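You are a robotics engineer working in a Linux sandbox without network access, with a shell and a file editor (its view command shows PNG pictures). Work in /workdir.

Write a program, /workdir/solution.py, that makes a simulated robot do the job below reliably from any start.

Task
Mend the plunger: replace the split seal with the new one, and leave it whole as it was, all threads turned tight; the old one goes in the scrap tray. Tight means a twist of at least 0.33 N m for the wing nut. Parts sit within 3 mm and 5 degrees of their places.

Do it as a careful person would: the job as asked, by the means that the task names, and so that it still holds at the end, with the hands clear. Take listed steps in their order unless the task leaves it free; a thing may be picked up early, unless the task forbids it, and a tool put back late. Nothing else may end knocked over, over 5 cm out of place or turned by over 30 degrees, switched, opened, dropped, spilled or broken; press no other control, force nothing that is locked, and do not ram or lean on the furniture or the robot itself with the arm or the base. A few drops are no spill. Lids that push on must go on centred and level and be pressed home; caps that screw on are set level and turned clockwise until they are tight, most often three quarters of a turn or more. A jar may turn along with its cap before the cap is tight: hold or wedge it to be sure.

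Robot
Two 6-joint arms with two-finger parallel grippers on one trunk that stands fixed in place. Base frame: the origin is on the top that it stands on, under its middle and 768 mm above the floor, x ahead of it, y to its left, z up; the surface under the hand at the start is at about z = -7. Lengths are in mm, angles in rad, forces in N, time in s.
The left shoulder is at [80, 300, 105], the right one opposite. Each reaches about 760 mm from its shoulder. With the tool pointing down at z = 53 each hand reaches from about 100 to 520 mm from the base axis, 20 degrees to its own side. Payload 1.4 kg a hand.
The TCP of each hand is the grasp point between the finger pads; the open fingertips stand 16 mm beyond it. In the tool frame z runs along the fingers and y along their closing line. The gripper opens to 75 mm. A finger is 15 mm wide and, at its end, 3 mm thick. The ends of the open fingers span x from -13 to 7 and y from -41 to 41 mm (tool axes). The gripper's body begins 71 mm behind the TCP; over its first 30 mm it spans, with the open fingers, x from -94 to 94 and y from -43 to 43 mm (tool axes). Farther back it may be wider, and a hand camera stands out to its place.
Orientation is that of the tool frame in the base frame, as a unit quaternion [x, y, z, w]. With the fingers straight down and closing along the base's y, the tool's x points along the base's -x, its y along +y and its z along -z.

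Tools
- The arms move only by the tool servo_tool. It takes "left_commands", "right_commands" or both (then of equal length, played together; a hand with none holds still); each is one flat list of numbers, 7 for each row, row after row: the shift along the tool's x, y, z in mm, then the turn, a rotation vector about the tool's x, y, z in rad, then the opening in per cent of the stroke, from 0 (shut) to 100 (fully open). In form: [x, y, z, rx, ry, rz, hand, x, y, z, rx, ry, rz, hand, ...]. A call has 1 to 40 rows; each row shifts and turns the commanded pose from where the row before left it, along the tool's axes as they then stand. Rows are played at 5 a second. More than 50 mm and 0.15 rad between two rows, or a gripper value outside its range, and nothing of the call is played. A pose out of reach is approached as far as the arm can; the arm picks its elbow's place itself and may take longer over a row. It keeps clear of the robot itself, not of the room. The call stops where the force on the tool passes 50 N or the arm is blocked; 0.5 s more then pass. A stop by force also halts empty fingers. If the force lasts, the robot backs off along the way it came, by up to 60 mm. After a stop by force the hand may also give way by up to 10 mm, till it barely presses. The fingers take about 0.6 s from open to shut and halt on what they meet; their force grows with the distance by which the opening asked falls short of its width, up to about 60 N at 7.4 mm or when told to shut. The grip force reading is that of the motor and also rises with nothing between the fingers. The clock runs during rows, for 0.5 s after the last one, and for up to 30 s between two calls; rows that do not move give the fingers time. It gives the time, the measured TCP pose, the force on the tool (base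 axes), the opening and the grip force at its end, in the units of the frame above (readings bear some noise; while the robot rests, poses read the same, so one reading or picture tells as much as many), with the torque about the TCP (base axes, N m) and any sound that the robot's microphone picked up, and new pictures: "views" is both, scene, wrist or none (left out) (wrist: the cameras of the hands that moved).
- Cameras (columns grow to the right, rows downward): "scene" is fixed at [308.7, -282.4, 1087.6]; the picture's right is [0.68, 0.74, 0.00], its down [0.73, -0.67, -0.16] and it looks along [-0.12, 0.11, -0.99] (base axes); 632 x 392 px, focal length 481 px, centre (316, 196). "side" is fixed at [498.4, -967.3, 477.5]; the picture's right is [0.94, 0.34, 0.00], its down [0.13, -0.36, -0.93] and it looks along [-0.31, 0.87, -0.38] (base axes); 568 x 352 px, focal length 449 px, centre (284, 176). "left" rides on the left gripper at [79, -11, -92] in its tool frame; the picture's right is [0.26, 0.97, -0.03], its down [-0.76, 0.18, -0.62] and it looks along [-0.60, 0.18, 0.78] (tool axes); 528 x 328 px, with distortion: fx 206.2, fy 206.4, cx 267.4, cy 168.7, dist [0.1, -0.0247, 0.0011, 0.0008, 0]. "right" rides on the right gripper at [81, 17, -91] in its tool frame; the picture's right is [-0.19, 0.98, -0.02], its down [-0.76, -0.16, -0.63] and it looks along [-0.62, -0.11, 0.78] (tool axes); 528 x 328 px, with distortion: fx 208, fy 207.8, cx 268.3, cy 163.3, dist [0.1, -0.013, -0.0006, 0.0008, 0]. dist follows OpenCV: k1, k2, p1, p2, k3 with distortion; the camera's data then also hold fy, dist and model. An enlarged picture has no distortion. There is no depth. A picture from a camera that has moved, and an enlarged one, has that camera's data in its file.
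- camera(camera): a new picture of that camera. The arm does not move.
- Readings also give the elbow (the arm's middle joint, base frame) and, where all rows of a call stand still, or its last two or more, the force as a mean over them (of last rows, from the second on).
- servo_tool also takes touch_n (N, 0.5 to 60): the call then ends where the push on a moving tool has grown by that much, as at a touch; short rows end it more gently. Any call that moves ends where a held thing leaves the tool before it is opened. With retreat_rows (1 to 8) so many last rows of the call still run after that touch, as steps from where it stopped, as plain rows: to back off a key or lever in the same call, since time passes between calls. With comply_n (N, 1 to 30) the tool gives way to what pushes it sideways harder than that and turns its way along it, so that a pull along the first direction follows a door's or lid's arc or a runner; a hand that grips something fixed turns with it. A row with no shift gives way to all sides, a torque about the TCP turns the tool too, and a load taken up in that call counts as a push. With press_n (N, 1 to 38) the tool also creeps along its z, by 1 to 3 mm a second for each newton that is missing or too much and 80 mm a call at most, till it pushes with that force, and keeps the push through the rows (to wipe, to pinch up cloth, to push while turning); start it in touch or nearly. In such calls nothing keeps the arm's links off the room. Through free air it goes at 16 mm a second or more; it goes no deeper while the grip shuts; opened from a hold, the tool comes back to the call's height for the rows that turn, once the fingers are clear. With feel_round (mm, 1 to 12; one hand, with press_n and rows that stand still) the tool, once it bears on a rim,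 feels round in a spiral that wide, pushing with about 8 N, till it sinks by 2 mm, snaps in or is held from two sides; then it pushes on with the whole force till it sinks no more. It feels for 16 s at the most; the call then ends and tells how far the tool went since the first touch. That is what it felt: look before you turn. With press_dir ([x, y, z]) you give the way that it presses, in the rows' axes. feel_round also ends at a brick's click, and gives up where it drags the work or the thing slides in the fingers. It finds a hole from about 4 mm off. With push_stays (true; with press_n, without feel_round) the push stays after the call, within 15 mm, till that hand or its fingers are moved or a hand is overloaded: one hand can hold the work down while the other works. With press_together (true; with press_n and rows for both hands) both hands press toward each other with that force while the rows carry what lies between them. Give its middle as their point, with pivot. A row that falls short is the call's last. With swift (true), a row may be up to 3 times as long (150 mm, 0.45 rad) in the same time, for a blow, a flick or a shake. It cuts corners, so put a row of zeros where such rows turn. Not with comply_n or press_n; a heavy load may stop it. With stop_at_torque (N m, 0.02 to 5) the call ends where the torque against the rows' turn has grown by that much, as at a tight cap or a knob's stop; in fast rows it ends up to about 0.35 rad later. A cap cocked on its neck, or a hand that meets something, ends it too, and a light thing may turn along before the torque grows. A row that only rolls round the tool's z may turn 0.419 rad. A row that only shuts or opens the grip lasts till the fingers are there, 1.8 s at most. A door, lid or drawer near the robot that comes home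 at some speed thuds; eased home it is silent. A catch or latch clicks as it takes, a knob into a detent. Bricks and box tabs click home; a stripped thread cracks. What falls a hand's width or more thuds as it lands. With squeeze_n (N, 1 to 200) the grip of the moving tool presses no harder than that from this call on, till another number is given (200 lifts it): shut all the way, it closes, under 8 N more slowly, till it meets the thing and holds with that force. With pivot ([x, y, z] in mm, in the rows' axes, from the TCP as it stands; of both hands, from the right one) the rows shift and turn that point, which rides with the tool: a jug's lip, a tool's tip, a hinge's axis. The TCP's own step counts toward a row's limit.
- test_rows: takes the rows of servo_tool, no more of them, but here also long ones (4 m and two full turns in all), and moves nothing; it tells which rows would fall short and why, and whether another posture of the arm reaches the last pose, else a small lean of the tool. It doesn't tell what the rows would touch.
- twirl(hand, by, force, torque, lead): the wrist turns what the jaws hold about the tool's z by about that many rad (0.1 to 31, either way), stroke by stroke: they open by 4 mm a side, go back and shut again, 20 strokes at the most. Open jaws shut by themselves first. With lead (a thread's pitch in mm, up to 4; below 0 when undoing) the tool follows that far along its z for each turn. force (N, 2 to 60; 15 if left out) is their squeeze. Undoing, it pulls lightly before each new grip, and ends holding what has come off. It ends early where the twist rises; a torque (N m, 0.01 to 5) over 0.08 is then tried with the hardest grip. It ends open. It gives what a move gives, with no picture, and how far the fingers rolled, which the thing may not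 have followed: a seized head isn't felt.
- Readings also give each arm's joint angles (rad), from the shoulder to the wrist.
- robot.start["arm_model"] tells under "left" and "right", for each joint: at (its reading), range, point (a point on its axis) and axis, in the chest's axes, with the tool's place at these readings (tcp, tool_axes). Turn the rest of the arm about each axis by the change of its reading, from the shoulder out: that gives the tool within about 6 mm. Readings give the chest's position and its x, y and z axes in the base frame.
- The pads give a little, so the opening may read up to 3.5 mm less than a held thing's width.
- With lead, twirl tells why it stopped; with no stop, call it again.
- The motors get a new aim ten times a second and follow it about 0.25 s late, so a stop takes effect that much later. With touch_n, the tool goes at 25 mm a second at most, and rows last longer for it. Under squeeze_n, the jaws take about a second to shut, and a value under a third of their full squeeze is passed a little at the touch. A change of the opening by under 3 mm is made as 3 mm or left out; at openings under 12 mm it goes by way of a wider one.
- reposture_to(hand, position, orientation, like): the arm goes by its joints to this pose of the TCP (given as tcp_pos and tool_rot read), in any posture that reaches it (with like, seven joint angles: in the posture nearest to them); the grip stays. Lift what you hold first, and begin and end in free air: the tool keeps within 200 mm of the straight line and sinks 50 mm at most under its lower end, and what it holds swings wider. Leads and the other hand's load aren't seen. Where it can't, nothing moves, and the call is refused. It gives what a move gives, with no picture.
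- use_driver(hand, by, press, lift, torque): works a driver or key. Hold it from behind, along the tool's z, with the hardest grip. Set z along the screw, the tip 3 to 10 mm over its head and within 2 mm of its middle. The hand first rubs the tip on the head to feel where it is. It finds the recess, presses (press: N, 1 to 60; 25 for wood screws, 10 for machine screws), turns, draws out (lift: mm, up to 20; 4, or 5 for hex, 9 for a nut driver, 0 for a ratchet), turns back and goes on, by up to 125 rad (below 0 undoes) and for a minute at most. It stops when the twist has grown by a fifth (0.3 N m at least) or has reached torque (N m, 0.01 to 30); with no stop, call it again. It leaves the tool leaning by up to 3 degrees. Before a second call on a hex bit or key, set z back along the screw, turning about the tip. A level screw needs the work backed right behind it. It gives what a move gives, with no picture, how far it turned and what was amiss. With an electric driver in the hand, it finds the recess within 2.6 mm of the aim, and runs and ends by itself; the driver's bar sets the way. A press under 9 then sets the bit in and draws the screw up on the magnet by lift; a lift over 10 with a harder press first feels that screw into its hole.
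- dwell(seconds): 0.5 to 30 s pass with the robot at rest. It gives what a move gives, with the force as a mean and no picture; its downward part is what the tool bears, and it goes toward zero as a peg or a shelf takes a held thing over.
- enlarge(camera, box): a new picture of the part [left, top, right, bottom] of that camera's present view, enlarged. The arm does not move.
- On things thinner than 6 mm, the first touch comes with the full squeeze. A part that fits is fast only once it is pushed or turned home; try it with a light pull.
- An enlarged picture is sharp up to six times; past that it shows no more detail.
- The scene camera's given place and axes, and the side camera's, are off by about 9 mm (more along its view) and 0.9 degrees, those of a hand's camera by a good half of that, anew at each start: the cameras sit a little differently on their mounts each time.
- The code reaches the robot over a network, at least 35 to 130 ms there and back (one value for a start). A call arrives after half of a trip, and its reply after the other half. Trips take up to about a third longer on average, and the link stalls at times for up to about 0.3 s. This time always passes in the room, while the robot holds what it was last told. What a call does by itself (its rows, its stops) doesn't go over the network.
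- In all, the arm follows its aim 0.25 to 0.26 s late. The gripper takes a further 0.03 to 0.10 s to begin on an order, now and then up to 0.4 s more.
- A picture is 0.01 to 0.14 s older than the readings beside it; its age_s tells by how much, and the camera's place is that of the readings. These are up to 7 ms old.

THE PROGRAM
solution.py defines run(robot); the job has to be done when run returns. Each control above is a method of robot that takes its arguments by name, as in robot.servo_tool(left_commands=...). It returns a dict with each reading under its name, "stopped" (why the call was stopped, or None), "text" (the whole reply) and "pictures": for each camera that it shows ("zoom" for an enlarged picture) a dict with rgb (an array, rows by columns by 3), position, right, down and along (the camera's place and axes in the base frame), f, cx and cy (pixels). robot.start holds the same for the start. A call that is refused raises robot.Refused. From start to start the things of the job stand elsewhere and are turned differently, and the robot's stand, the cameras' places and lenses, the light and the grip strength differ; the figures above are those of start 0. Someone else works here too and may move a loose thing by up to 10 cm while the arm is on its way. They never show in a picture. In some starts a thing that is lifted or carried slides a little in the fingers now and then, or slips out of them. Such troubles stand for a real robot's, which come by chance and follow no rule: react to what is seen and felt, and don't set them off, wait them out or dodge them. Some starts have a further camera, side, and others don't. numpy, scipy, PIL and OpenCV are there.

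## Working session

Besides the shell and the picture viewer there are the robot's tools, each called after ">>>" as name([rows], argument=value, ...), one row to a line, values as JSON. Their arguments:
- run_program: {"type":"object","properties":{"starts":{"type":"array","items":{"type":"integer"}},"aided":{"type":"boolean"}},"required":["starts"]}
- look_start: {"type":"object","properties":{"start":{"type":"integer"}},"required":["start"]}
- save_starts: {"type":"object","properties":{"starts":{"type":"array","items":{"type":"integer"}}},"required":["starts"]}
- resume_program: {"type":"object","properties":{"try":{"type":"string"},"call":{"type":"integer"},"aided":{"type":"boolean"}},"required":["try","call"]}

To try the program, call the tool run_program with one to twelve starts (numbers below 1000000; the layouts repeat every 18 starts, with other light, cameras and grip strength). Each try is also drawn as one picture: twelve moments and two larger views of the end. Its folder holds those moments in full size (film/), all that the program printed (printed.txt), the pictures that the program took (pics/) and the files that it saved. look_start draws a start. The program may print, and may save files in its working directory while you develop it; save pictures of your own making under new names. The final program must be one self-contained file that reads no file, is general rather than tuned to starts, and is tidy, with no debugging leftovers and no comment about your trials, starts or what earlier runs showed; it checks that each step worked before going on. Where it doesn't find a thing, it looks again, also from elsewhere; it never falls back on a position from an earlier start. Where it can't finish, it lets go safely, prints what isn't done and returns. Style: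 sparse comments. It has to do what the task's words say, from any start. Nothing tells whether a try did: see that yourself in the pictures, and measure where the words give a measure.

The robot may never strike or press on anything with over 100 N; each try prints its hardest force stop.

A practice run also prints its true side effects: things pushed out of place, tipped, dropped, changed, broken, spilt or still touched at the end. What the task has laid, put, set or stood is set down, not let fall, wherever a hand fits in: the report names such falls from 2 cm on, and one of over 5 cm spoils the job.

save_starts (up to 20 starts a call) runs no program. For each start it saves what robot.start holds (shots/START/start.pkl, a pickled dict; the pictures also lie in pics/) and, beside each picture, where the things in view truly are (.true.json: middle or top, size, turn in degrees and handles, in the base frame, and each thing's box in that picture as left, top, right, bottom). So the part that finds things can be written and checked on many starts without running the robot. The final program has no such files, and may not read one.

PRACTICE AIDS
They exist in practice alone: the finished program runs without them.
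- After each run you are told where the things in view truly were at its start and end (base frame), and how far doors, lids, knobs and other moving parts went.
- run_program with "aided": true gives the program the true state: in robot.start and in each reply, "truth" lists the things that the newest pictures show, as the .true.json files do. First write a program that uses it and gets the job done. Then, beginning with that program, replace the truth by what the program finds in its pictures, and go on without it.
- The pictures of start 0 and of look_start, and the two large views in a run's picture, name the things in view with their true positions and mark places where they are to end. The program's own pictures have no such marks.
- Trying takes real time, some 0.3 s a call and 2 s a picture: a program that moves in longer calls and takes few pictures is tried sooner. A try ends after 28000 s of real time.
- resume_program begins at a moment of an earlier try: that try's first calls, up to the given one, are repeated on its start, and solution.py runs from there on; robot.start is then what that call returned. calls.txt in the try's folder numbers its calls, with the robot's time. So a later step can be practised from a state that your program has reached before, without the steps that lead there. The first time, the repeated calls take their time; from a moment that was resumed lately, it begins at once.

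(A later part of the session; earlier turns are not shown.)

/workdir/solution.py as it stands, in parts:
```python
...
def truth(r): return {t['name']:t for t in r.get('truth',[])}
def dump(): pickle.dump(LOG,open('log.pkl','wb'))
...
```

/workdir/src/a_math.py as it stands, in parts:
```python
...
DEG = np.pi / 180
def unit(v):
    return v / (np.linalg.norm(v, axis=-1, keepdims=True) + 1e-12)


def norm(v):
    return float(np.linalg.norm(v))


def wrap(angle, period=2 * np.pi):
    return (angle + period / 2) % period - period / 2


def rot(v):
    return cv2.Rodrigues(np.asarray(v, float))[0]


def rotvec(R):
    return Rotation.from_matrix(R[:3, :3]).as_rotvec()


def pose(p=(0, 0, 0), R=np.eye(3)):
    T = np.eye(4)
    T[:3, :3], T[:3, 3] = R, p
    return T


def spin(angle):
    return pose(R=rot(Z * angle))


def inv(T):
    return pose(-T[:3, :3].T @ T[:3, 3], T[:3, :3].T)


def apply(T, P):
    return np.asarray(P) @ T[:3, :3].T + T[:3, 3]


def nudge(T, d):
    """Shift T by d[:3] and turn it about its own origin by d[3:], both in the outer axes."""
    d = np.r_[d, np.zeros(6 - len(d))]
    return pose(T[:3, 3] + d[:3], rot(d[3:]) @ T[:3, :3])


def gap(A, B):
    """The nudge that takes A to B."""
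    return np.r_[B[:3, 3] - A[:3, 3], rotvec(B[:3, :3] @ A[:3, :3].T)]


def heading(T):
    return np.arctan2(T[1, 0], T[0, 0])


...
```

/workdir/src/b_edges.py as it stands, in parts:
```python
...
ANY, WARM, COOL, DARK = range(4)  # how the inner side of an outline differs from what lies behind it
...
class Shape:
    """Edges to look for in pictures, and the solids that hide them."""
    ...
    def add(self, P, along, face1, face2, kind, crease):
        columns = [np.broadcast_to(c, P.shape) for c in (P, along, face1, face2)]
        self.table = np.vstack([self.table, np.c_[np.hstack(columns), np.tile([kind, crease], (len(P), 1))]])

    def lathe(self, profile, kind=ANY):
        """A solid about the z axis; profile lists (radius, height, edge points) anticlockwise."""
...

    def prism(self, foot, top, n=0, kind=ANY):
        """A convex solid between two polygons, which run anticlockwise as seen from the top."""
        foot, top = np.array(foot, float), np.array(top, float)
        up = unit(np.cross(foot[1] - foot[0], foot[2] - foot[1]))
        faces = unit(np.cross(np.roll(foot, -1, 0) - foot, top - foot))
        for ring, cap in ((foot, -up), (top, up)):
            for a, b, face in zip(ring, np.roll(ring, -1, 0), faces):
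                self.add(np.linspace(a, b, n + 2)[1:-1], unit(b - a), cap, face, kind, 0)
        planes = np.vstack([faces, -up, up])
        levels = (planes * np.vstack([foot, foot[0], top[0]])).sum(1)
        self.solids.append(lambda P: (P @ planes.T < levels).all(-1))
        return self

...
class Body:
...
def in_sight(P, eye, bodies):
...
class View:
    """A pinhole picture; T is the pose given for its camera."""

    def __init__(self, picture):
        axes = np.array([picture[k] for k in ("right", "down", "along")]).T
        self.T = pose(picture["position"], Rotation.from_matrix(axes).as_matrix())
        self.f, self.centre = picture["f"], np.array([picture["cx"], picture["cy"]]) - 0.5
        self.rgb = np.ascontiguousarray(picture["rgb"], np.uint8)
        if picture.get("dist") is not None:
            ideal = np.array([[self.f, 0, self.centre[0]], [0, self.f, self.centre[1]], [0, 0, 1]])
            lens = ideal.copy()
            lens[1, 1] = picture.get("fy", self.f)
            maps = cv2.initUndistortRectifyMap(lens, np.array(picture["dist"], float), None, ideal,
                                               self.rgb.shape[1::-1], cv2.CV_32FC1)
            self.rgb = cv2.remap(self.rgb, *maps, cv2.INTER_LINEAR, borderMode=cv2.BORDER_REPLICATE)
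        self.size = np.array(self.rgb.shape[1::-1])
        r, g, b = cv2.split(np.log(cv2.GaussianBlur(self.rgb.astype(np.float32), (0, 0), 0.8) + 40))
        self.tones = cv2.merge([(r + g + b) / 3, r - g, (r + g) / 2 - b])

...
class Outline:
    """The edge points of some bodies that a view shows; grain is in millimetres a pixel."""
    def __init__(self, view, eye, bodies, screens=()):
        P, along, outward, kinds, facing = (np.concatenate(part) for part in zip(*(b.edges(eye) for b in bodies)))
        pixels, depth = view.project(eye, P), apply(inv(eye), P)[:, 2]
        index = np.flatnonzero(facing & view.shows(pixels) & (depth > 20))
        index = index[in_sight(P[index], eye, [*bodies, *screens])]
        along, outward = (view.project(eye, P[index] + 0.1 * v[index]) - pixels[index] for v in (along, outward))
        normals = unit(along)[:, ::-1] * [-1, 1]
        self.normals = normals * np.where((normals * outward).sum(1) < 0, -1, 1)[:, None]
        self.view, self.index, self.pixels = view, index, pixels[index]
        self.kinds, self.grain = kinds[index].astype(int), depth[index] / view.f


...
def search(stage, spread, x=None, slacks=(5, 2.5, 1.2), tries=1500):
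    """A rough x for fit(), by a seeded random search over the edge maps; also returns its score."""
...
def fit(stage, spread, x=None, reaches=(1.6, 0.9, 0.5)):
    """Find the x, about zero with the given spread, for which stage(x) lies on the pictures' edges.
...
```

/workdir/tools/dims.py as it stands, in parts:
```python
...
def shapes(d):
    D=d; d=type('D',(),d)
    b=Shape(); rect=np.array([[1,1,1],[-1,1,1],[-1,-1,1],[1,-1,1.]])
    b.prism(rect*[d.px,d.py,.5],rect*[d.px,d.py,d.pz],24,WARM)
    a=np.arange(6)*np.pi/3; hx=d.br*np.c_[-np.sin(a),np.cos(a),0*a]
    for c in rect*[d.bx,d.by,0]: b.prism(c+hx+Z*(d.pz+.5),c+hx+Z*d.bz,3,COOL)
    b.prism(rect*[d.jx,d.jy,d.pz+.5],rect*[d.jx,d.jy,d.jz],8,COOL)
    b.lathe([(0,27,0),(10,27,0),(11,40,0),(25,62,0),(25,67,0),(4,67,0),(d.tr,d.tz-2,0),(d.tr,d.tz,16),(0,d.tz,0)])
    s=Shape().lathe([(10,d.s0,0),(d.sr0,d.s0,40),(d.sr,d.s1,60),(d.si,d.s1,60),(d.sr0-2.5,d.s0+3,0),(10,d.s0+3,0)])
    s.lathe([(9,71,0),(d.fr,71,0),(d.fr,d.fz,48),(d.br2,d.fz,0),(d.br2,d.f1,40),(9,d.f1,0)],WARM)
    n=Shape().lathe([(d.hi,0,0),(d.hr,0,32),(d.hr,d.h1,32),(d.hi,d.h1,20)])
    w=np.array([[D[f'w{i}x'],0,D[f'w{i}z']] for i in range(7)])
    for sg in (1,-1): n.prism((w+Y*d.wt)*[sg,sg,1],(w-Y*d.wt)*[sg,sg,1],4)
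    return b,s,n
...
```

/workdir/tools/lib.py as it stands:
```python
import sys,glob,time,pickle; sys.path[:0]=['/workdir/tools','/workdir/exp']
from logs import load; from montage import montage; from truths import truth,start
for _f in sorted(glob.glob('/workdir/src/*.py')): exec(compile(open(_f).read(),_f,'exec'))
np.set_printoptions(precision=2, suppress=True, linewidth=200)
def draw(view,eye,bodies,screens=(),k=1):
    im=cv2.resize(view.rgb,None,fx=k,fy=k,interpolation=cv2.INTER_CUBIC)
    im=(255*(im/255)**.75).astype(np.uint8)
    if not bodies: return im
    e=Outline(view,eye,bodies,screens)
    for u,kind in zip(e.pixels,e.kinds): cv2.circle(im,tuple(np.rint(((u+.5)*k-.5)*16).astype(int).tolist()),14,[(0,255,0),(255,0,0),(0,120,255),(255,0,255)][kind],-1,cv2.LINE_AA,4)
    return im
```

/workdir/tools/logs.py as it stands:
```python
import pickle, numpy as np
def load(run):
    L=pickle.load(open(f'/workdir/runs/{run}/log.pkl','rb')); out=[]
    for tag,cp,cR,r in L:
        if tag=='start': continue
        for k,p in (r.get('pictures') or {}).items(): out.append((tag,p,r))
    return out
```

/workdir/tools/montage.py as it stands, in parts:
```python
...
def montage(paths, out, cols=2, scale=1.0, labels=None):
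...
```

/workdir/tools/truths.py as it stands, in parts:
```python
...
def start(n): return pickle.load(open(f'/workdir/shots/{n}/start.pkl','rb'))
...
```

View /workdir/view/a.png

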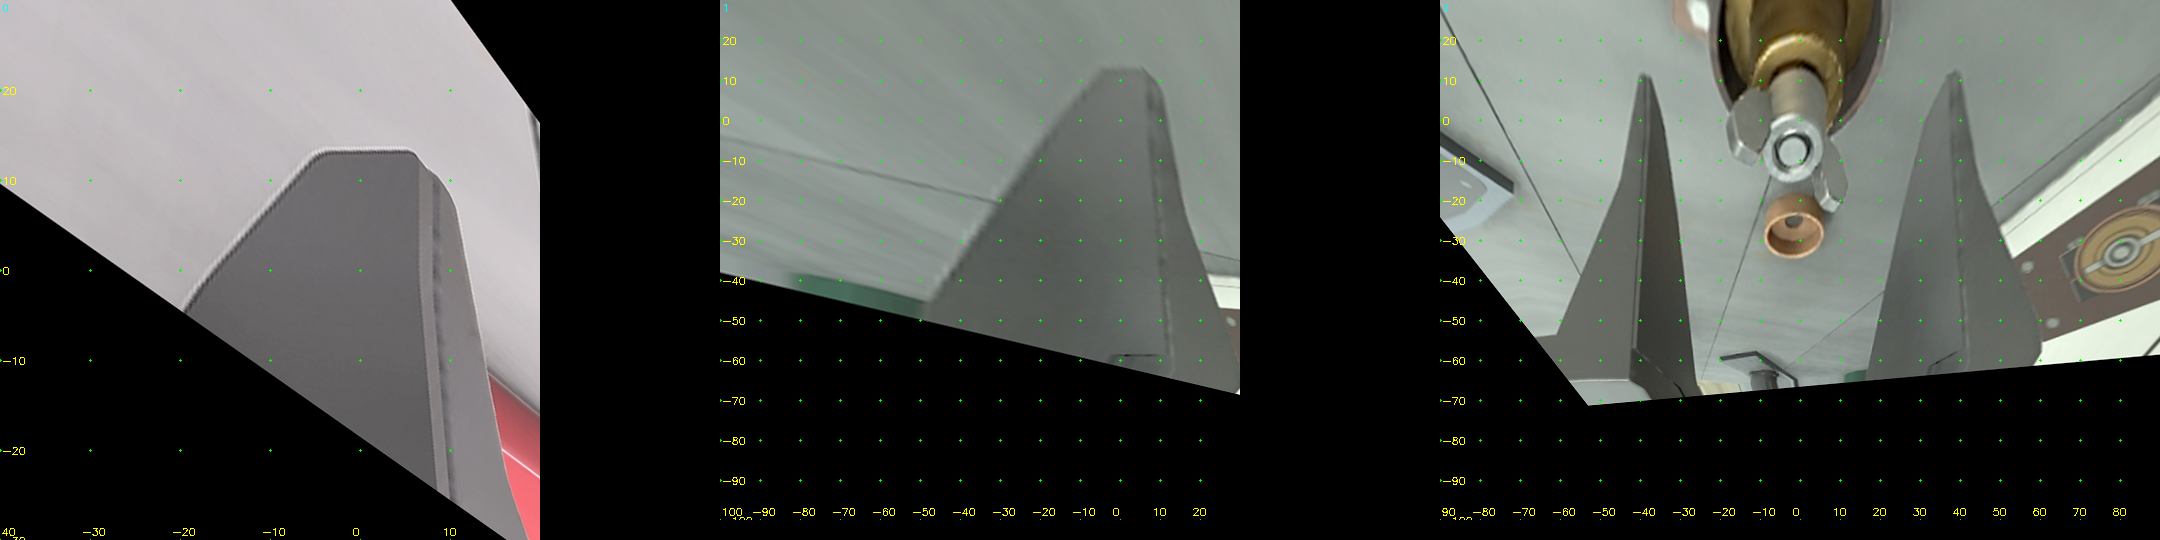

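```bash
cd /workdir && python3 - <<'EOF'
s=open('src/b_edges.py').read()
old=s[s.index('    def prism('):s.index('        planes = np.vstack')]
new='''    def prism(self, foot, top, counts=(0, 0, 0), kind=ANY):
        """A convex solid between two anticlockwise polygons; counts are edge points for foot, top and sides."""
        foot, top = np.array(foot, float), np.array(top, float)
        up = unit(np.cross(foot[1] - foot[0], foot[2] - foot[1]))
        faces = unit(np.cross(np.roll(foot, -1, 0) - foot, top - foot))
        for ring, cap, n in zip((foot, top), (-up, up), counts):
            for a, b, face in zip(ring, np.roll(ring, -1, 0), faces):
                self.add(np.linspace(a, b, n + 2)[1:-1], unit(b - a), cap, face, kind, 0)
        for k, (a, b) in enumerate(zip(foot, top)):
            self.add(np.linspace(a, b, counts[2] + 2)[1:-1], unit(b - a), faces[k - 1], faces[k], kind, 0)
'''
s=s.replace(old,new)
s=s.replace("index = index[in_sight(P[index], eye, [*bodies, *screens])]","index = index[in_sight(P[index] + 0.4 * unit(outward[index]), eye, [*bodies, *screens])]")
open('src/b_edges.py','w').write(s)
s=open('tools/dims.py').read()
s=s.replace(",24,WARM",",(24,24,0),WARM").replace(",3,COOL",",(3,3,0),COOL").replace(",8,COOL",",(8,8,0),COOL").replace("[sg,sg,1],4)","[sg,sg,1],(4,4,3))")
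open('tools/dims.py','w').write(s)
EOF
cat > tools/fing.py <<'EOF'
from lib import *
# z, xback, xfront, yin, yout
F0=np.array([[-50,-50,11,0,20],[-16,-28,8,0,7.3],[0,-16,7,0,4.8],[11.5,-7,6.5,0,2.6],[13.5,-4.5,5.5,0,1.8]])
def finger(F,side):
    s=Shape(); rings=[np.array([[b,side*i,z],[f,side*i,z],[f,side*o,z],[b,side*o,z]])[::side] for z,b,f,i,o in F]
    for k,c in enumerate([(0,0,12),(0,0,14),(0,0,12),(0,4,3)]): s.prism(rings[k],rings[k+1],c,DARK)
    return s
def hand(sh,w): return [Body(sh[k],pose(Y*sd*w/2)) for k,sd in enumerate((1,-1))]
S=[]
for n in (16,14,15,10):
    L=load(f'006_start{n}'); side='left' if n==15 else 'right'
    vs=[(View(p),r[side+'_width']) for t,p,r in L if t=='zfing']+[(View(p),r[side+'_width']) for t,p,r in L if t=='look'][2:7:2]+[(View(p),r[side+'_width']) for t,p,r in L if t=='ztop'][2:7:2]
    S.append([vs,pickle.load(open(f'view/mount{n}.pkl','rb'))])
sh=[finger(F0,1),finger(F0,-1)]; x0=[]
for vs,M in S:
    st=lambda x:[(v,nudge(M,x),hand(sh,w),()) for v,w in vs if w>5]
    sp=[2,2,2,.005,.005,.005]
    x,sc=search(st,sp,slacks=(2,1)); x,met,c=fit(st,sp,x); print(x[:3],x[3:]/DEG,sc,met,c); x0.append(x)
def stage(x):
    sh=[finger(F0+x[:25].reshape(5,5)+x[25:50].reshape(5,5),1),finger(F0+x[:25].reshape(5,5)-x[25:50].reshape(5,5),-1)]
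    return [(v,nudge(M,x[50+6*j:][:6]),hand(sh,w),()) for j,(vs,M) in enumerate(S) for v,w in vs if w>5]
for asym in (.3,1e-3):
    x,met,c=fit(stage,[1.5,1.5,1.5,1e-3,1]*5+[asym]*25+[.5,.5,.7,.002,.002,.002]*4,np.r_[np.zeros(50),np.ravel(x0)],reaches=(1.5,1,.7,.5,.4,.3))
    print(met,c); print(F0+x[:25].reshape(5,5)); print(np.abs(x[25:50]).max()); print(x[50:].reshape(4,6)*[1,1,1,57,57,57])
st=stage(x); montage([draw(*st[j][:3],k=1.2) for j in (0,1,4,5,20,21,24,25,31)],'view/a.png',3)
EOF
export OMP_NUM_THREADS=1; time python3 tools/fing.py
```

```text
[ 0.88 -0.71  2.17] [-0.23 -0.78  0.08] 0.9014753256136746 0.8632411067193676 1265
[ 1.76 -0.42  1.01] [-0.22 -0.96  0.14] 0.860012616135004 0.8176795580110497 1267
[1.27 0.68 2.29] [ 0.02 -0.99  0.25] 0.8572563541993823 0.8428571428571429 1190
[ 1.66 -0.53  2.21] [-0.07 -0.96  0.06] 0.8807627389945236 0.815251572327044 1272
0.8988652199880549 5023
[[-48.74 -50.21   6.94   0.    21.35]
 [-14.23 -25.23   6.43   0.     7.61]
 [ -0.57 -16.46   6.45   0.     5.13]
 [ 11.91  -5.17   6.69  -0.     2.74]
 [ 12.76  -3.75   6.2   -0.     2.56]]
0.19529064038359675
[[-0.34 -0.42  0.29 -0.01  0.03  0.04]
 [ 0.27 -0.11 -0.98  0.01 -0.01  0.08]
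 [-0.08  0.43  0.17 -0.05 -0.03  0.19]
 [ 0.22 -0.52  0.06  0.09 -0.02 -0.1 ]]
0.8937054631828979 5052
[[-48.57 -50.32   6.85   0.    21.4 ]
 [-14.32 -25.24   6.5    0.     7.6 ]
 [ -0.65 -16.55   6.46   0.     5.16]
 [ 11.77  -5.32   6.75  -0.     2.72]
 [ 12.76  -3.87   6.28  -0.     2.54]]
5.159311460051354e-05
[[-0.34 -0.41  0.3  -0.03  0.03  0.04]
 [ 0.27 -0.1  -0.99 -0.   -0.01  0.09]
 [-0.05  0.53  0.19 -0.05 -0.02  0.23]
 [ 0.22 -0.46  0.07  0.09 -0.02 -0.09]]
real	0m17.304s
user	0m16.636s
sys	0m0.383s
```

View /workdir/view/a.png

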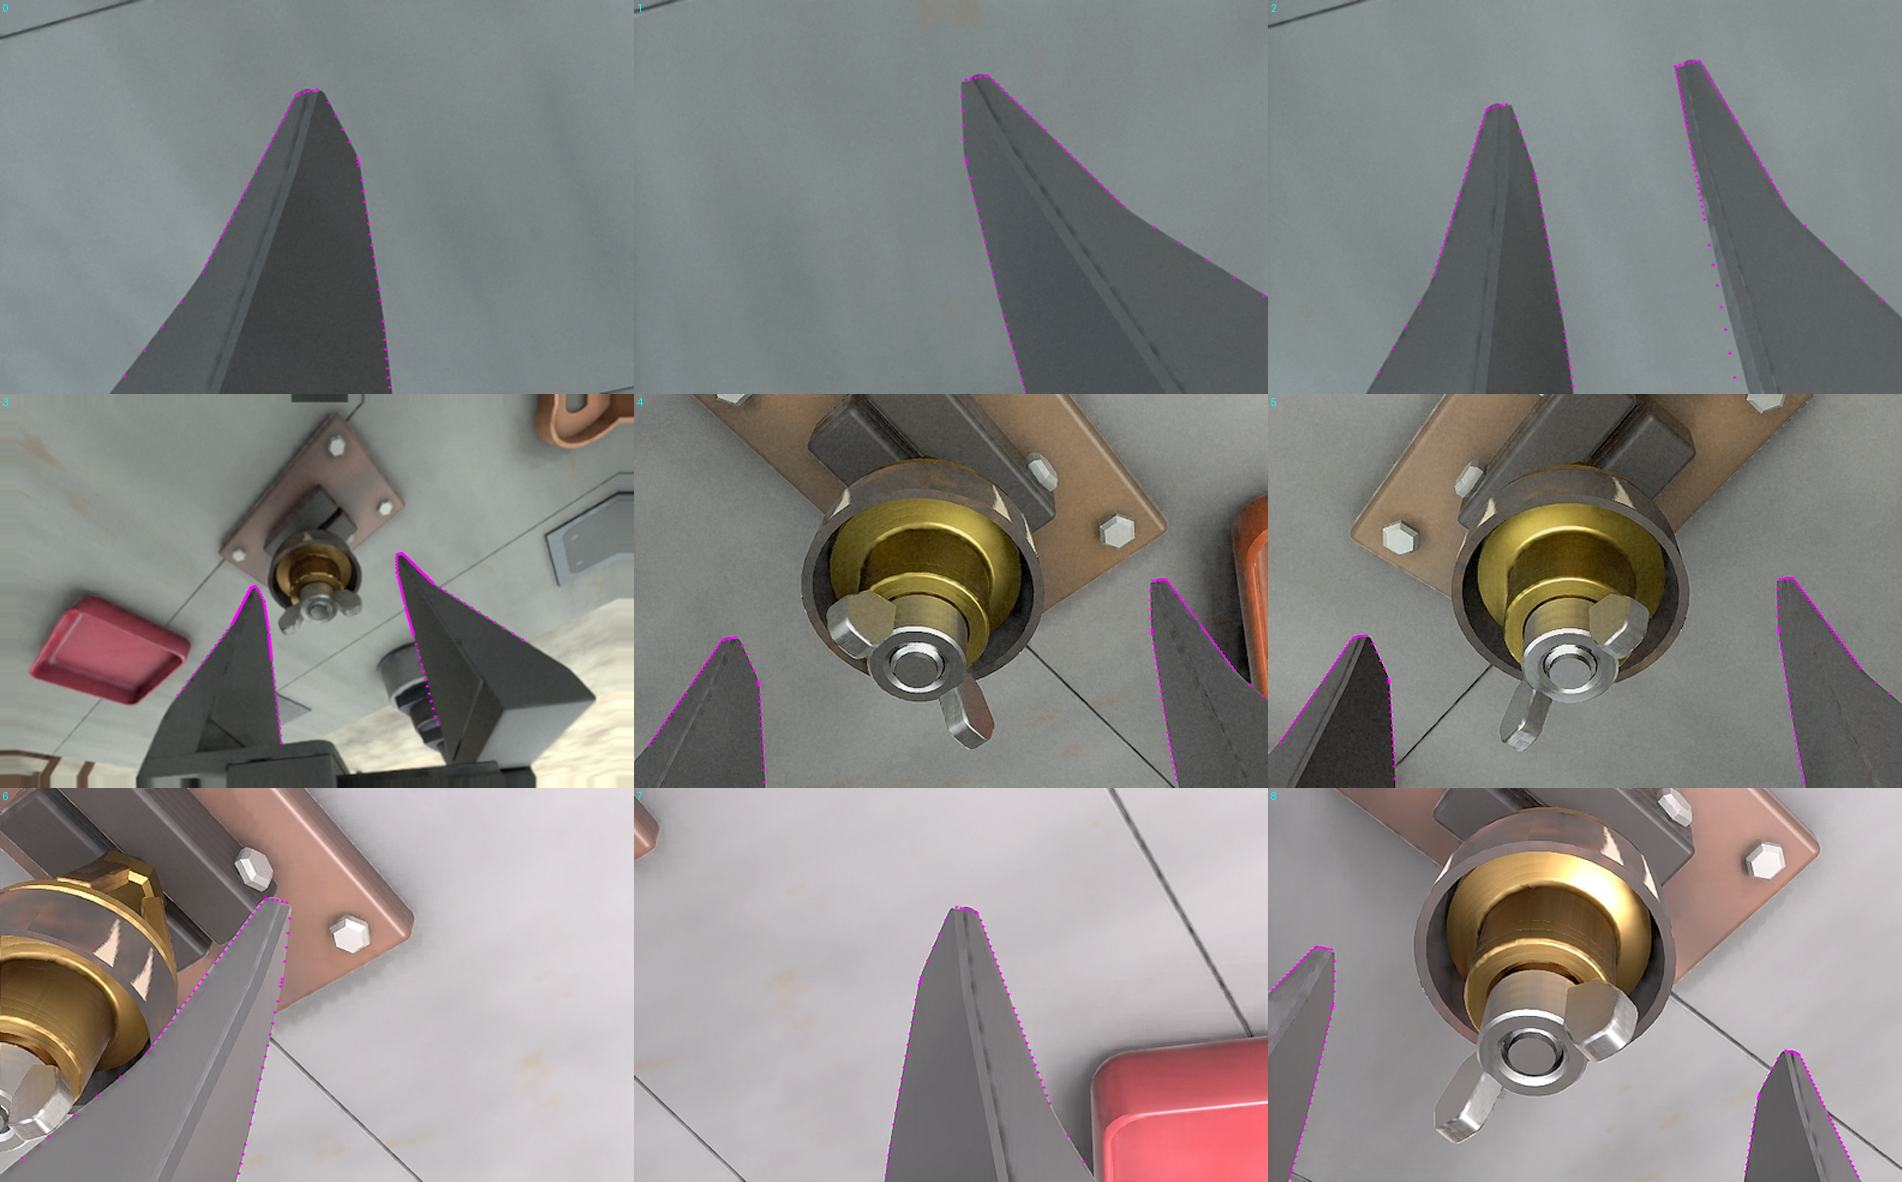

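```bash
cd /workdir && python3 - <<'EOF'
s=open('src/b_edges.py').read()
old=s[s.index('        if picture.get("dist")'):s.index('        self.size = ')]
s=s.replace(old,'').replace('"""A pinhole picture; T','"""An enlarged picture, which has no distortion; T')
open('src/b_edges.py','w').write(s)
EOF
cat >> tools/lib.py <<'EOF'
def wide(p):
    if p.get('dist') is None: return View(p)
    f=p['f']*1.08; K=np.array([[p['f'],0,p['cx']-.5],[0,p['fy'],p['cy']-.5],[0,0,1]]); N=K.copy(); N[0,0]=N[1,1]=f
    m=cv2.initUndistortRectifyMap(K,np.array(p['dist'],float),None,N,p['rgb'].shape[1::-1],cv2.CV_32FC1)
    return View({**p,'f':f,'rgb':cv2.remap(p['rgb'],*m,cv2.INTER_LINEAR,borderMode=cv2.BORDER_REPLICATE)})
EOF
cat > src/c_shapes.py <<'EOF'


# ---------------------------------------------------------------- the things, at a nominal size

OBLONG = np.array([[1, 1, 1], [-1, 1, 1], [-1, -1, 1], [1, -1, 1.0]])
TIP = 16.0
STROKE = 75.0
STUD_TOP = 109.1


def stand_shape():
    shape = Shape().prism(OBLONG * [68.85, 41.9, 1.7], OBLONG * [68.85, 41.9, 10.5], (24, 24, 0), WARM)
    a = np.arange(6) * np.pi / 3
    head = 6.15 * np.c_[-np.sin(a), np.cos(a), 0 * a]
    for bolt in OBLONG * [55.7, 28.85, 0]:
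        shape.prism(bolt + head + 12 * Z, bolt + head + 15.3 * Z, (3, 3, 0), COOL)
    shape.prism(OBLONG * [31.6, 20.9, 11], OBLONG * [31.6, 20.9, 27.7], (8, 8, 0), COOL)
    return shape.lathe([(0, 28, 0), (10, 28, 0), (11, 41, 0), (25, 63, 0), (25, 68, 0), (8.5, 68, 0), (8.5, 90, 0),
                        (4.65, 93, 0), (4.65, 107, 0), (4.65, STUD_TOP, 16), (0, STUD_TOP, 0)])


def seal_shape(kind):
    return Shape().lathe([(9.3, 0, 0), (26.4, 1.4, 40), (27.8, 16.2, 60), (25.25, 16.2, 60), (23.9, 3.5, 0),
                          (9.3, 3.5, 28)], kind)


def follower_shape():
    return Shape().lathe([(9, 0, 0), (22.9, 0.5, 40), (22.9, 4.5, 48), (15, 5, 0), (15, 24.5, 40), (9, 25, 28)], WARM)


def nut_shape():
    shape = Shape().lathe([(5.6, 0.4, 0), (10.15, 0.4, 32), (10.15, 10.8, 32), (5.6, 10.8, 20)])
    wing = np.array([(8, 0, 2), (16.7, 0, 4.7), (21.95, 0, 12.2), (21.3, 0, 16.1), (19.55, 0, 18.85), (13, 0, 19.05),
                     (8, 0, 9)])
    for flip in ([1, 1, 1], [-1, -1, 1]):
        shape.prism((wing + 2.45 * Y) * flip, (wing - 2.45 * Y) * flip, (4, 4, 3))
    return shape


def finger_shape(side):
    shape = Shape()
    sections = [(-61.3, -50.3, 6.85, 21.4), (-27.1, -25.2, 6.5, 7.6), (-13.4, -16.5, 6.5, 5.15),
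                (-1, -5.3, 6.75, 2.7), (0, -3.9, 6.3, 2.55)]
    rings = [np.array([[back, 0, z], [front, 0, z], [front, side * thick, z], [back, side * thick, z]])[::side]
             + TIP * Z for z, back, front, thick in sections]
    for foot, top, counts in zip(rings, rings[1:], [(0, 0, 12), (0, 0, 14), (0, 0, 12), (0, 4, 3)]):
        shape.prism(foot, top, counts, DARK)
    return shape


STAND = stand_shape()
FINGERS = {side: finger_shape(side) for side in (1, -1)}


def fingers(T, width):
    return [Body(shape, T @ pose(side * width / 2 * Y)) for side, shape in FINGERS.items()]
EOF
cat > tools/t6.py <<'EOF'
from lib import *
X_=[]
for n in range(36):
    s=start(n)
    for side in ('left','right'):
        v=wide(s['pictures'][side]); M=inv(pose(s[side+'_tcp_pos'],Rotation.from_quat(s[side+'_tool_rot']).as_matrix()))@v.T
        st=lambda x:[(v,nudge(M,x),fingers(np.eye(4),s[side+'_width']),())]; sp=[3.5,3.5,3.5,.005,.005,.005]
        x,sc=search(st,sp,slacks=(3,1.5)); x,met,c=fit(st,sp,x); X_.append([*x[:3],*x[3:]/DEG,sc,met])
X_=np.array(X_); print(X_.mean(0),np.median(X_,0),X_.std(0),X_.min(0),X_.max(0),sep='\n')
EOF
export OMP_NUM_THREADS=1; time python3 tools/t6.py
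```

```text
[ 1.21 -0.4  -0.03  0.01  0.07  0.    0.78  0.83]
[ 0.51  0.28  0.06  0.02  0.07 -0.01  0.81  0.87]
[4.72 3.34 4.59 0.15 0.09 0.12 0.13 0.14]
[ -7.78  -8.82 -12.39  -0.33  -0.14  -0.22   0.02   0.04]
[12.2   6.29 11.46  0.37  0.29  0.3   0.94  0.97]
real	0m5.565s
user	0m5.194s
sys	0m0.397s
```

```bash
cd /workdir
cat > src/d_arm.py <<'EOF'


# ---------------------------------------------------------------- the arms

JOINTS = [0, 1, 3, 4, 5, 6]
DOWN = np.diag([-1.0, 1, -1])


class Trouble(Exception):
    """A step did not work."""


class Chain:
    """The kinematics of one arm."""

    def __init__(self, start, side):
        model, chest = start["arm_model"][side], np.array(start["chest position"])
        self.at, self.limits = np.array(model["at"])[JOINTS], np.array(model["range"])[JOINTS].T
        self.points, self.axes = np.array(model["point"])[JOINTS] + chest, unit(np.array(model["axis"])[JOINTS])
        self.home = pose(model["tcp"] + chest, Rotation.from_matrix(np.array(model["tool_axes"]).T).as_matrix())
        self.foot = self.points[0] * [1, 1, 0]
        self.crosses = np.cross(np.eye(3), self.axes[:, None])

    def links(self, q):
        """How each link has moved from the model's posture, for one posture or many."""
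        angles = (q - self.at)[..., None, None]
        moves = np.zeros(angles.shape[:-2] + (4, 4))
        R = np.eye(3) + np.sin(angles) * self.crosses + (1 - np.cos(angles)) * (self.crosses @ self.crosses)
        moves[..., :3, :3], moves[..., :3, 3], moves[..., 3, 3] = R, self.points - (R @ self.points[..., None])[..., 0], 1
        for k in range(1, 6):
            moves[..., k, :, :] = moves[..., k - 1, :, :] @ moves[..., k, :, :]
        return moves

    def tool(self, q):
        return self.links(q)[..., 5, :, :] @ self.home

    def bearing(self, p):
        return np.arctan2(p[1] - self.foot[1], p[0] - self.foot[0])

    def solve(self, T):
        """Joint angles for a tool pose, regardless of their limits; None where it is out of reach."""
        bearing = self.bearing(T[:3, 3])
        roll = wrap(np.arctan2(-T[0, 1], T[1, 1]) - bearing)
        q = np.array([bearing * self.axes[0, 2], 0.3, 1.6, 1.1, 1.57, roll * np.sign(self.axes[5, 2])])
        for _ in range(40):
            moves = self.links(q)
            now = moves[5] @ self.home
            miss = gap(now, T) * [1, 1, 1, 200, 200, 200]
            if norm(miss) < 0.01:
                return q
            axes = (moves[:, :3, :3] @ self.axes[..., None])[..., 0]
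            points = (moves[:, :3, :3] @ self.points[..., None])[..., 0] + moves[:, :3, 3]
            slopes = np.c_[np.cross(axes, now[:3, 3] - points), 200 * axes]
            step = np.linalg.solve(slopes @ slopes.T + np.eye(6), slopes @ miss)
            q = q + step * min(1, 0.5 / np.abs(step).max())
        return None


def between(A, B, step, turn):
    """Poses along the straight way from A to B, B included."""
    d = gap(A, B)
    n = int(max(norm(d[:3]) / step, norm(d[3:]) / turn)) + 1
    return [nudge(A, d * (k + 1) / n) for k in range(n)]


class Arm:
    """One arm, moved in true poses: its joints truly stand at their readings plus the offsets."""

    def __init__(self, robot, side):
        self.robot, self.side, self.chain = robot, side, Chain(robot.start, side)
        self.offsets = np.zeros(6)
        self.take(robot.start)
        self.aim, self.opening = self.read, self.width
        self.lens = robot.start["pictures"][side]
        self.mount = inv(self.read) @ View(self.lens).T

    def take(self, reply):
        def get(name):
            return np.array(reply[f"{self.side}_{name}"], float)
        self.reply = reply
        self.read = pose(get("tcp_pos"), Rotation.from_quat(get("tool_rot")).as_matrix())
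        self.q = self.chain.solve(self.read)
        if self.q is None:
            self.q = get("joint angles")[JOINTS]
        self.width, self.force, self.torque = float(get("width")), get("wrist_force"), get("torque")

    def true(self, q):
        return self.chain.tool(q + self.offsets)

    @property
    def T(self):
        return self.true(self.q)

    @property
    def eye(self):
        return self.T @ self.mount

    @property
    def goal(self):
        q = self.chain.solve(self.aim)
        return self.T if q is None else self.true(q)

    def joints(self, T, margin=0.02):
        """The joint readings for a true pose, or None where the arm cannot take it."""
        q = self.chain.solve(T)
        if q is not None:
            q = q - self.offsets
            if (q > self.chain.limits[0] + margin).all() and (q < self.chain.limits[1] - margin).all():
                return q
        return None

    def upright(self, p, roll=0.0):
        """The tool pointing down at p, rolled from the line that leads away from the arm's foot."""
        return pose(p, rot(Z * (self.chain.bearing(p) + roll)) @ DOWN)

    def roll(self, T):
        return wrap(np.arctan2(-T[0, 1], T[1, 1]) - self.chain.bearing(T[:3, 3]))

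    def lean(self, T, angle, pivot=TIP * Z):
        about = apply(T, pivot)
        return pose(about, rot(np.cross(unit((about - self.chain.foot) * [1, 1, 0]), Z) * angle)) @ pose(-about) @ T

    def eased(self, T, pivot=TIP * Z, most=60 * DEG):
        """T, leaning outwards about the pivot as little as the arm needs; None if that is more than most."""
        angle = 0.0
        while angle <= most:
            if self.joints(self.lean(T, angle, pivot)) is not None:
                return self.lean(T, angle, pivot)
            angle += 0.7 * DEG + angle / 8
        return None

    def send(self, aims, **options):
        """Play poses as the arm reads them. Returns why the call was stopped, if it was."""
        rows, ends, last = [], [], self.aim
        for aim in aims:
            for T in between(last, aim, 45, 0.145):
                step = inv(last) @ T
                rows.append([*step[:3, 3], *rotvec(step), np.clip(self.opening / STROKE * 100, 0, 100)])
                ends.append(T)
                last = T
        for k in range(0, len(rows), 40):
            self.take(self.robot.servo_tool(**{f"{self.side}_commands": np.ravel(rows[k:k + 40]).tolist()}, **options))
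            self.aim = ends[k:k + 40][-1]
            trace(self, len(rows), options)  # DEBUG
            if self.reply["stopped"]:
                self.aim = self.read
                break
        return self.reply["stopped"]

    def follow(self, poses, **options):
        postures = [self.joints(T, -0.2) for T in poses]
        if any(q is None for q in postures):
            raise Trouble("the arm cannot reach")
        low, high = self.chain.limits
        return self.send(self.chain.tool(np.clip(postures, low + 0.01, high - 0.01)), **options)

    def move(self, T, step=12.0, turn=0.12, **options):
        return self.follow(between(self.goal, T, step, turn), **options)

    def settle(self, T, within=0.5, weights=(1, 1, 1)):
        """Go to T and take up what friction leaves of the way."""
        self.move(T)
        for _ in range(5):
            miss = gap(self.T, T) * np.r_[weights, 0.5, 0.5, 0.5]
            if norm(miss[:3]) < within or norm(gap(self.goal, T)[:3]) > 5:
                break
            self.move(nudge(self.goal, miss))
        return gap(self.T, T)

    def jaws(self, opening, **options):
        self.opening = opening
        self.send([self.aim] * 2, **options)
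EOF
cat > src/a0_debug.py <<'EOF'
import pickle as _pk, os as _os, time as _time
_LOG=[]; _F=[]
def say(*a):
    if not _F: _F.append(open('log.txt','w'))
    import numpy as np
    np.set_printoptions(precision=2, suppress=True, linewidth=220)
    print(*a,file=_F[0],flush=True)
def six(g): return f"[{g[0]:.1f} {g[1]:.1f} {g[2]:.1f} | {g[3]/DEG:.1f} {g[4]/DEG:.1f} {g[5]/DEG:.1f}]"
def trace(a,n,o):
    import sys
    f=sys._getframe(1); names=[]
    while f and len(names)<2:
        if f.f_code.co_name not in('send','follow','move'): names.append(f.f_code.co_name)
        f=f.f_back
    r=a.reply; known=('time_s','left_','right_','chest','left joints','right joints','stopped')
    extra=' / '.join(l for l in r['text'].split('\n') if not l.startswith(known))
    say(f"   #{_CALLS[0]} t={r['time_s']:.0f} {'<'.join(names)} n={n} p={a.T[:3,3].round(1)} roll={a.roll(a.T)/DEG:.0f} err={six(gap(a.aim,a.read))} F={a.force} T={a.torque} w={a.width} g={r[a.side+'_grip_force']} {o or ''} {r['stopped'] or ''} {extra}")
_CALLS=[0]
class Spy:
    def __init__(s,r): s._r=r; s.start=r.start; s.Refused=r.Refused; s.truth={t['name']:t for t in r.start.get('truth',[])}
    def __getattr__(s,k):
        f=getattr(s._r,k)
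        def g(**kw):
            _CALLS[0]+=1; r=f(**kw)
            s.truth.update({t['name']:t for t in r.get('truth') or []})
            return r
        return g
def keep(tag,**kw):
    with open('keep.pkl','ab') as f: _pk.dump((tag,_CALLS[0],kw),f)
def shot(tag,view,eye,bodies,screens=()):
    im=(255*(view.rgb/255)**.75).astype(np.uint8)
    if bodies:
        e=Outline(view,eye,bodies,screens)
        for u,kind in zip(e.pixels,e.kinds): cv2.circle(im,tuple(np.rint(u*16).astype(int).tolist()),12,[(0,255,0),(255,0,0),(0,120,255),(255,0,255)][kind],-1,cv2.LINE_AA,4)
    _LOG.append(1); cv2.imwrite(f'v{len(_LOG):03d}_{_CALLS[0]}_{tag}.jpg',im[...,::-1],[cv2.IMWRITE_JPEG_QUALITY,93])
EOF
cat > exp/e3.py <<'EOF'

from scipy.optimize import least_squares
SEAL=seal_shape(ANY); FOL=follower_shape(); NUT=nut_shape()
class Exp:
    def __init__(s,robot):
        s.r=robot=Spy(robot); T=robot.truth; z0=T['new seal']['foot_top_z'][0]
        s.W0=s.W=pose([*T['split seal']['centre'][:2],z0],rot(Z*DEG*T['split seal']['yaw']))
        s.s=sum(T['split seal']['size'][:2]+T['brass follower']['size'][:2])/200; s.k=(T['brass follower']['foot_top_z'][1]-z0)/97/s.s
        s.ny=DEG*(T['wing nut']['yaw']-T['split seal']['yaw']); s.gapz=1.0
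        s.a=Arm(robot,'right' if s.W[1,3]<0 else 'left'); s.looks=[]; s.on=['seal','fol','nut']
    @property
    def h(s): return s.s*s.k
    def at(s,z): return s.W[:3,3]+Z*z*s.h
    def zoom(s,P,pad,tag='z'):
        a=s.a; L=a.lens; loc=apply(inv(a.eye),P); u=loc[:,:2]/loc[:,2:]*L['f']+[L['cx'],L['cy']]; m=pad*L['f']/loc[:,2:]
        lo=np.maximum((u-m).min(0),0); hi=np.minimum((u+m).max(0),[528,328])
        r=s.r.enlarge(camera=a.side,box=[int(v) for v in (*lo,*hi)])
        keep(tag,pic=r['pictures']['zoom'],eye=a.eye,T=a.T,w=a.width,W=s.W,s=s.s,h=s.h,truth=dict(s.r.truth),on=list(s.on))
        return View(r['pictures']['zoom'])
    def bodies(s,k=0,dz=0,dy=0):
        h=s.h*(1+k); sc=(s.s,s.s,h); B=[Body(STAND,s.W,sc)]
        if 'seal' in s.on: B.append(Body(SEAL,s.W@pose(Z*68*h),sc))
        if 'fol' in s.on: B.append(Body(FOL,s.W@pose(Z*71.9*h),sc))
        if 'nut' in s.on: B.append(Body(NUT,s.W@pose(Z*(97*h+s.gapz+dz))@spin(s.ny+dy),sc))
        return B
    def calib_fingers(s):
        a=s.a; v=s.zoom(apply(a.T,[[0,y,z] for y in(-42,42) for z in (16,-25)]),12)
        st=lambda x:[(v,nudge(a.mount,x),fingers(np.eye(4),a.width),())]; sp=[3.5,3.5,3.5,.005,.005,.005]
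        x,sc=search(st,sp,slacks=(3,1.5)); x,met,c=fit(st,sp,x,(1.2,.6,.3)); shot('fing',*st(x)[0]); a.mount=s.M0=nudge(a.mount,x); say('fingers',six(x),sc,met)
    def look(s,first=False,learn=True):
        a=s.a; eye=a.eye; sc=[s.s,s.s,s.h]
        vs=[s.zoom(apply(s.W,np.vstack([OBLONG*[69,42,5],[0,0,115]])*sc),18 if first else 6,'all')]
        if not first: vs.append(s.zoom(apply(s.W,np.vstack([OBLONG*[22,22,75],OBLONG*[18,18,117]])*sc),4,'top'))
        F=fingers(np.eye(4),a.width)
        def st(x):
            e=nudge(eye,x[:6]); return [(v,e,s.bodies(*x[6:]),fingers(e@inv(a.mount),a.width)) for v in vs]
        sp=[8,8,6,.04,.04,.05,.05,1.5,.1] if first else [2,2,2,.01,.01,.01,.01,1.5,.2]
        x,score=search(lambda x:st(x)[:1],sp,slacks=(5,2.5,1.2) if first else (2.5,1.2)); x,met,c=fit(st,sp,x)
        shot('look',*st(x)[-1]); s.k*=1+x[6]/(1+len(s.looks)); s.gapz+=x[7]; s.ny+=x[8]
        E=inv(s.W)@nudge(eye,x[:6]); E[:3,3]/=s.s
        say('look tcp off',six(gap(a.T,nudge(eye,x[:6])@inv(a.mount))),f'score {score:.2f} met {met:.2f} k {s.k:.3f} gap {s.gapz:.1f} ny {(s.ny+heading(s.W))/DEG:.0f}',s.r.truth['wing nut'])
        s.seen=eye@inv(nudge(eye,x[:6]))@s.W
        if not learn: return
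        s.looks.append((a.q,E)); s0=s.s
        sig=np.r_[np.array([1.2,.8,1,1.4,1.4,2.7])*DEG,.4,.4,.4,.003,.003,.003,12,12,6,.05,.05]
        def res(y):
            y=y*sig; W=nudge(s.W0,[*y[12:15],0,0,y[15]]); M=inv(nudge(np.eye(4),y[6:12])@s.M0)
            return np.concatenate([gap(a.chain.tool(q+y[:6]),W@pose(E[:3,3]*s0*(1+y[16]),E[:3,:3])@M)/[.6,.6,.6,.003,.003,.004] for q,E in s.looks]+[y/sig])
        y=least_squares(res,np.zeros(17)).x*sig
        a.offsets=y[:6]; a.mount=nudge(np.eye(4),y[6:12])@s.M0; s.W=nudge(s.W0,[*y[12:15],0,0,y[15]]); s.s*=1+y[16]
        s.seen=a.eye@inv(pose(E[:3,3]*s.s,E[:3,:3]))
        say('  calib',y[:6]/DEG,six(y[6:12]),y[12:15],y[15]/DEG,s.s,s.h)
    def begin(s):
        a=s.a
        a.move(a.eased(a.upright(a.T[:3,3]+[-40,0,30])),step=30)
        a.move(a.eased(a.upright([260,a.T[1,3],170])),step=30)
        a.move(a.eased(a.upright(s.at(117)+Z*(TIP+25))),step=30)
        s.calib_fingers(); s.look(True)
        for roll in (80,-80,0):
            a.move(a.eased(a.upright(s.at(117)+Z*(TIP+5),0)))
            a.move(a.eased(a.upright(s.at(117)+Z*(TIP+5),roll*DEG))); s.look()
    def turn(s,c,roll1,lead,rate=.14,**kw):
        a=s.a; r0=a.roll(a.goal); n=int(abs(roll1-r0)/rate)+1
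        return a.follow([a.eased(a.upright(c+Z*lead*(r-r0)/2/np.pi,r)) for r in np.linspace(r0,roll1,n+1)[1:]],**kw)
    def nutroll(s,near):
        return near+wrap(s.ny+heading(s.W)-s.a.chain.bearing(s.W[:3,3])-near,np.pi)
def run(robot):
    e=Exp(robot); a=e.a; e.begin()
    for i in range(8):
        r0=e.nutroll(-20*DEG); r1=90*DEG; c=e.at(97)+Z*(e.gapz+1.8+TIP)
        a.jaws(60); e.turn(a.goal[:3,3],r0,0); a.settle(a.upright(c,r0)); e.look(learn=False)
        a.jaws(0,squeeze_n=30); w=a.width
        shot('grip',e.zoom([c-Z*10],25),a.eye,fingers(a.T,a.width))
        e.turn(c,r0+.5,3,rate=.1); e.turn(a.goal[:3,3],r1,3); e.ny+=r1-r0; e.gapz+=3*(r1-r0)/6.28
        z=a.T[2,3]; g=a.goal; a.move(nudge(g,Z*7)); say('pull',a.T[2,3]-z)
        if a.T[2,3]-z>4: break
        a.move(g)
    a.move(a.eased(nudge(a.goal,Z*15))); e.on.remove('nut'); e.look(learn=False)
    shot('held',e.zoom([a.T[:3,3]-Z*10],25,'held'),a.eye,fingers(a.T,a.width))
EOF
cat > tools/mk.sh <<'EOF'
cd /workdir; cat src/a0_debug.py src/a_math.py src/b_edges.py src/c_shapes.py src/d_arm.py "$@" > solution.py
EOF
sh tools/mk.sh exp/e3.py; python3 -c "import solution"
```

```text
(no output)
```

>>> run_program(starts=[14], aided=true)

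```text
start 14: the program ran to its end; ended at 173 s after 126 calls; force stops 0; side effects: pump nut is still touched; pump nut was turned back after it was tightened; picture: runs/007_start14/film.png
truly, at the start (base frame, mm): new seal middle [215.0, -244.0, 3.0], turned -107.0 degrees; brass follower middle [220.0, -67.0, 70.0], turned -96.0 degrees; wing nut middle [220.0, -67.0, 90.0], turned -96.0 degrees; split seal middle [220.0, -67.0, 63.0], turned -96.0 degrees; pump scrap top [158.0, 85.0, -1.0], turned -118.0 degrees; soap box middle [618.0, 258.0, 22.0], turned -52.0 degrees; leaflet middle [534.0, -60.0, 116.0], turned -80.0 degrees; pump barrel middle [464.0, -580.0, 118.0], turned -123.0 degrees; mosquito coil box middle [664.0, 386.0, 13.0], turned -78.0 degrees; scrap tray middle [158.0, 85.0, 6.0], turned -118.0 degrees
truly, at the end (base frame, mm): new seal middle [215.0, -244.0, 3.0], turned -107.0 degrees; brass follower middle [220.0, -67.0, 70.0], turned -96.0 degrees; wing nut middle [220.0, -67.0, 94.0], turned 144.0 degrees; split seal middle [220.0, -67.0, 63.0], turned -96.0 degrees; pump scrap top [158.0, 85.0, -1.0], turned -118.0 degrees; scrap tray middle [158.0, 85.0, 6.0], turned -118.0 degrees; soap box middle [618.0, 258.0, 22.0], turned -52.0 degrees; mosquito coil box middle [664.0, 386.0, 13.0], turned -78.0 degrees; leaflet middle [534.0, -60.0, 116.0], turned -80.0 degrees
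```

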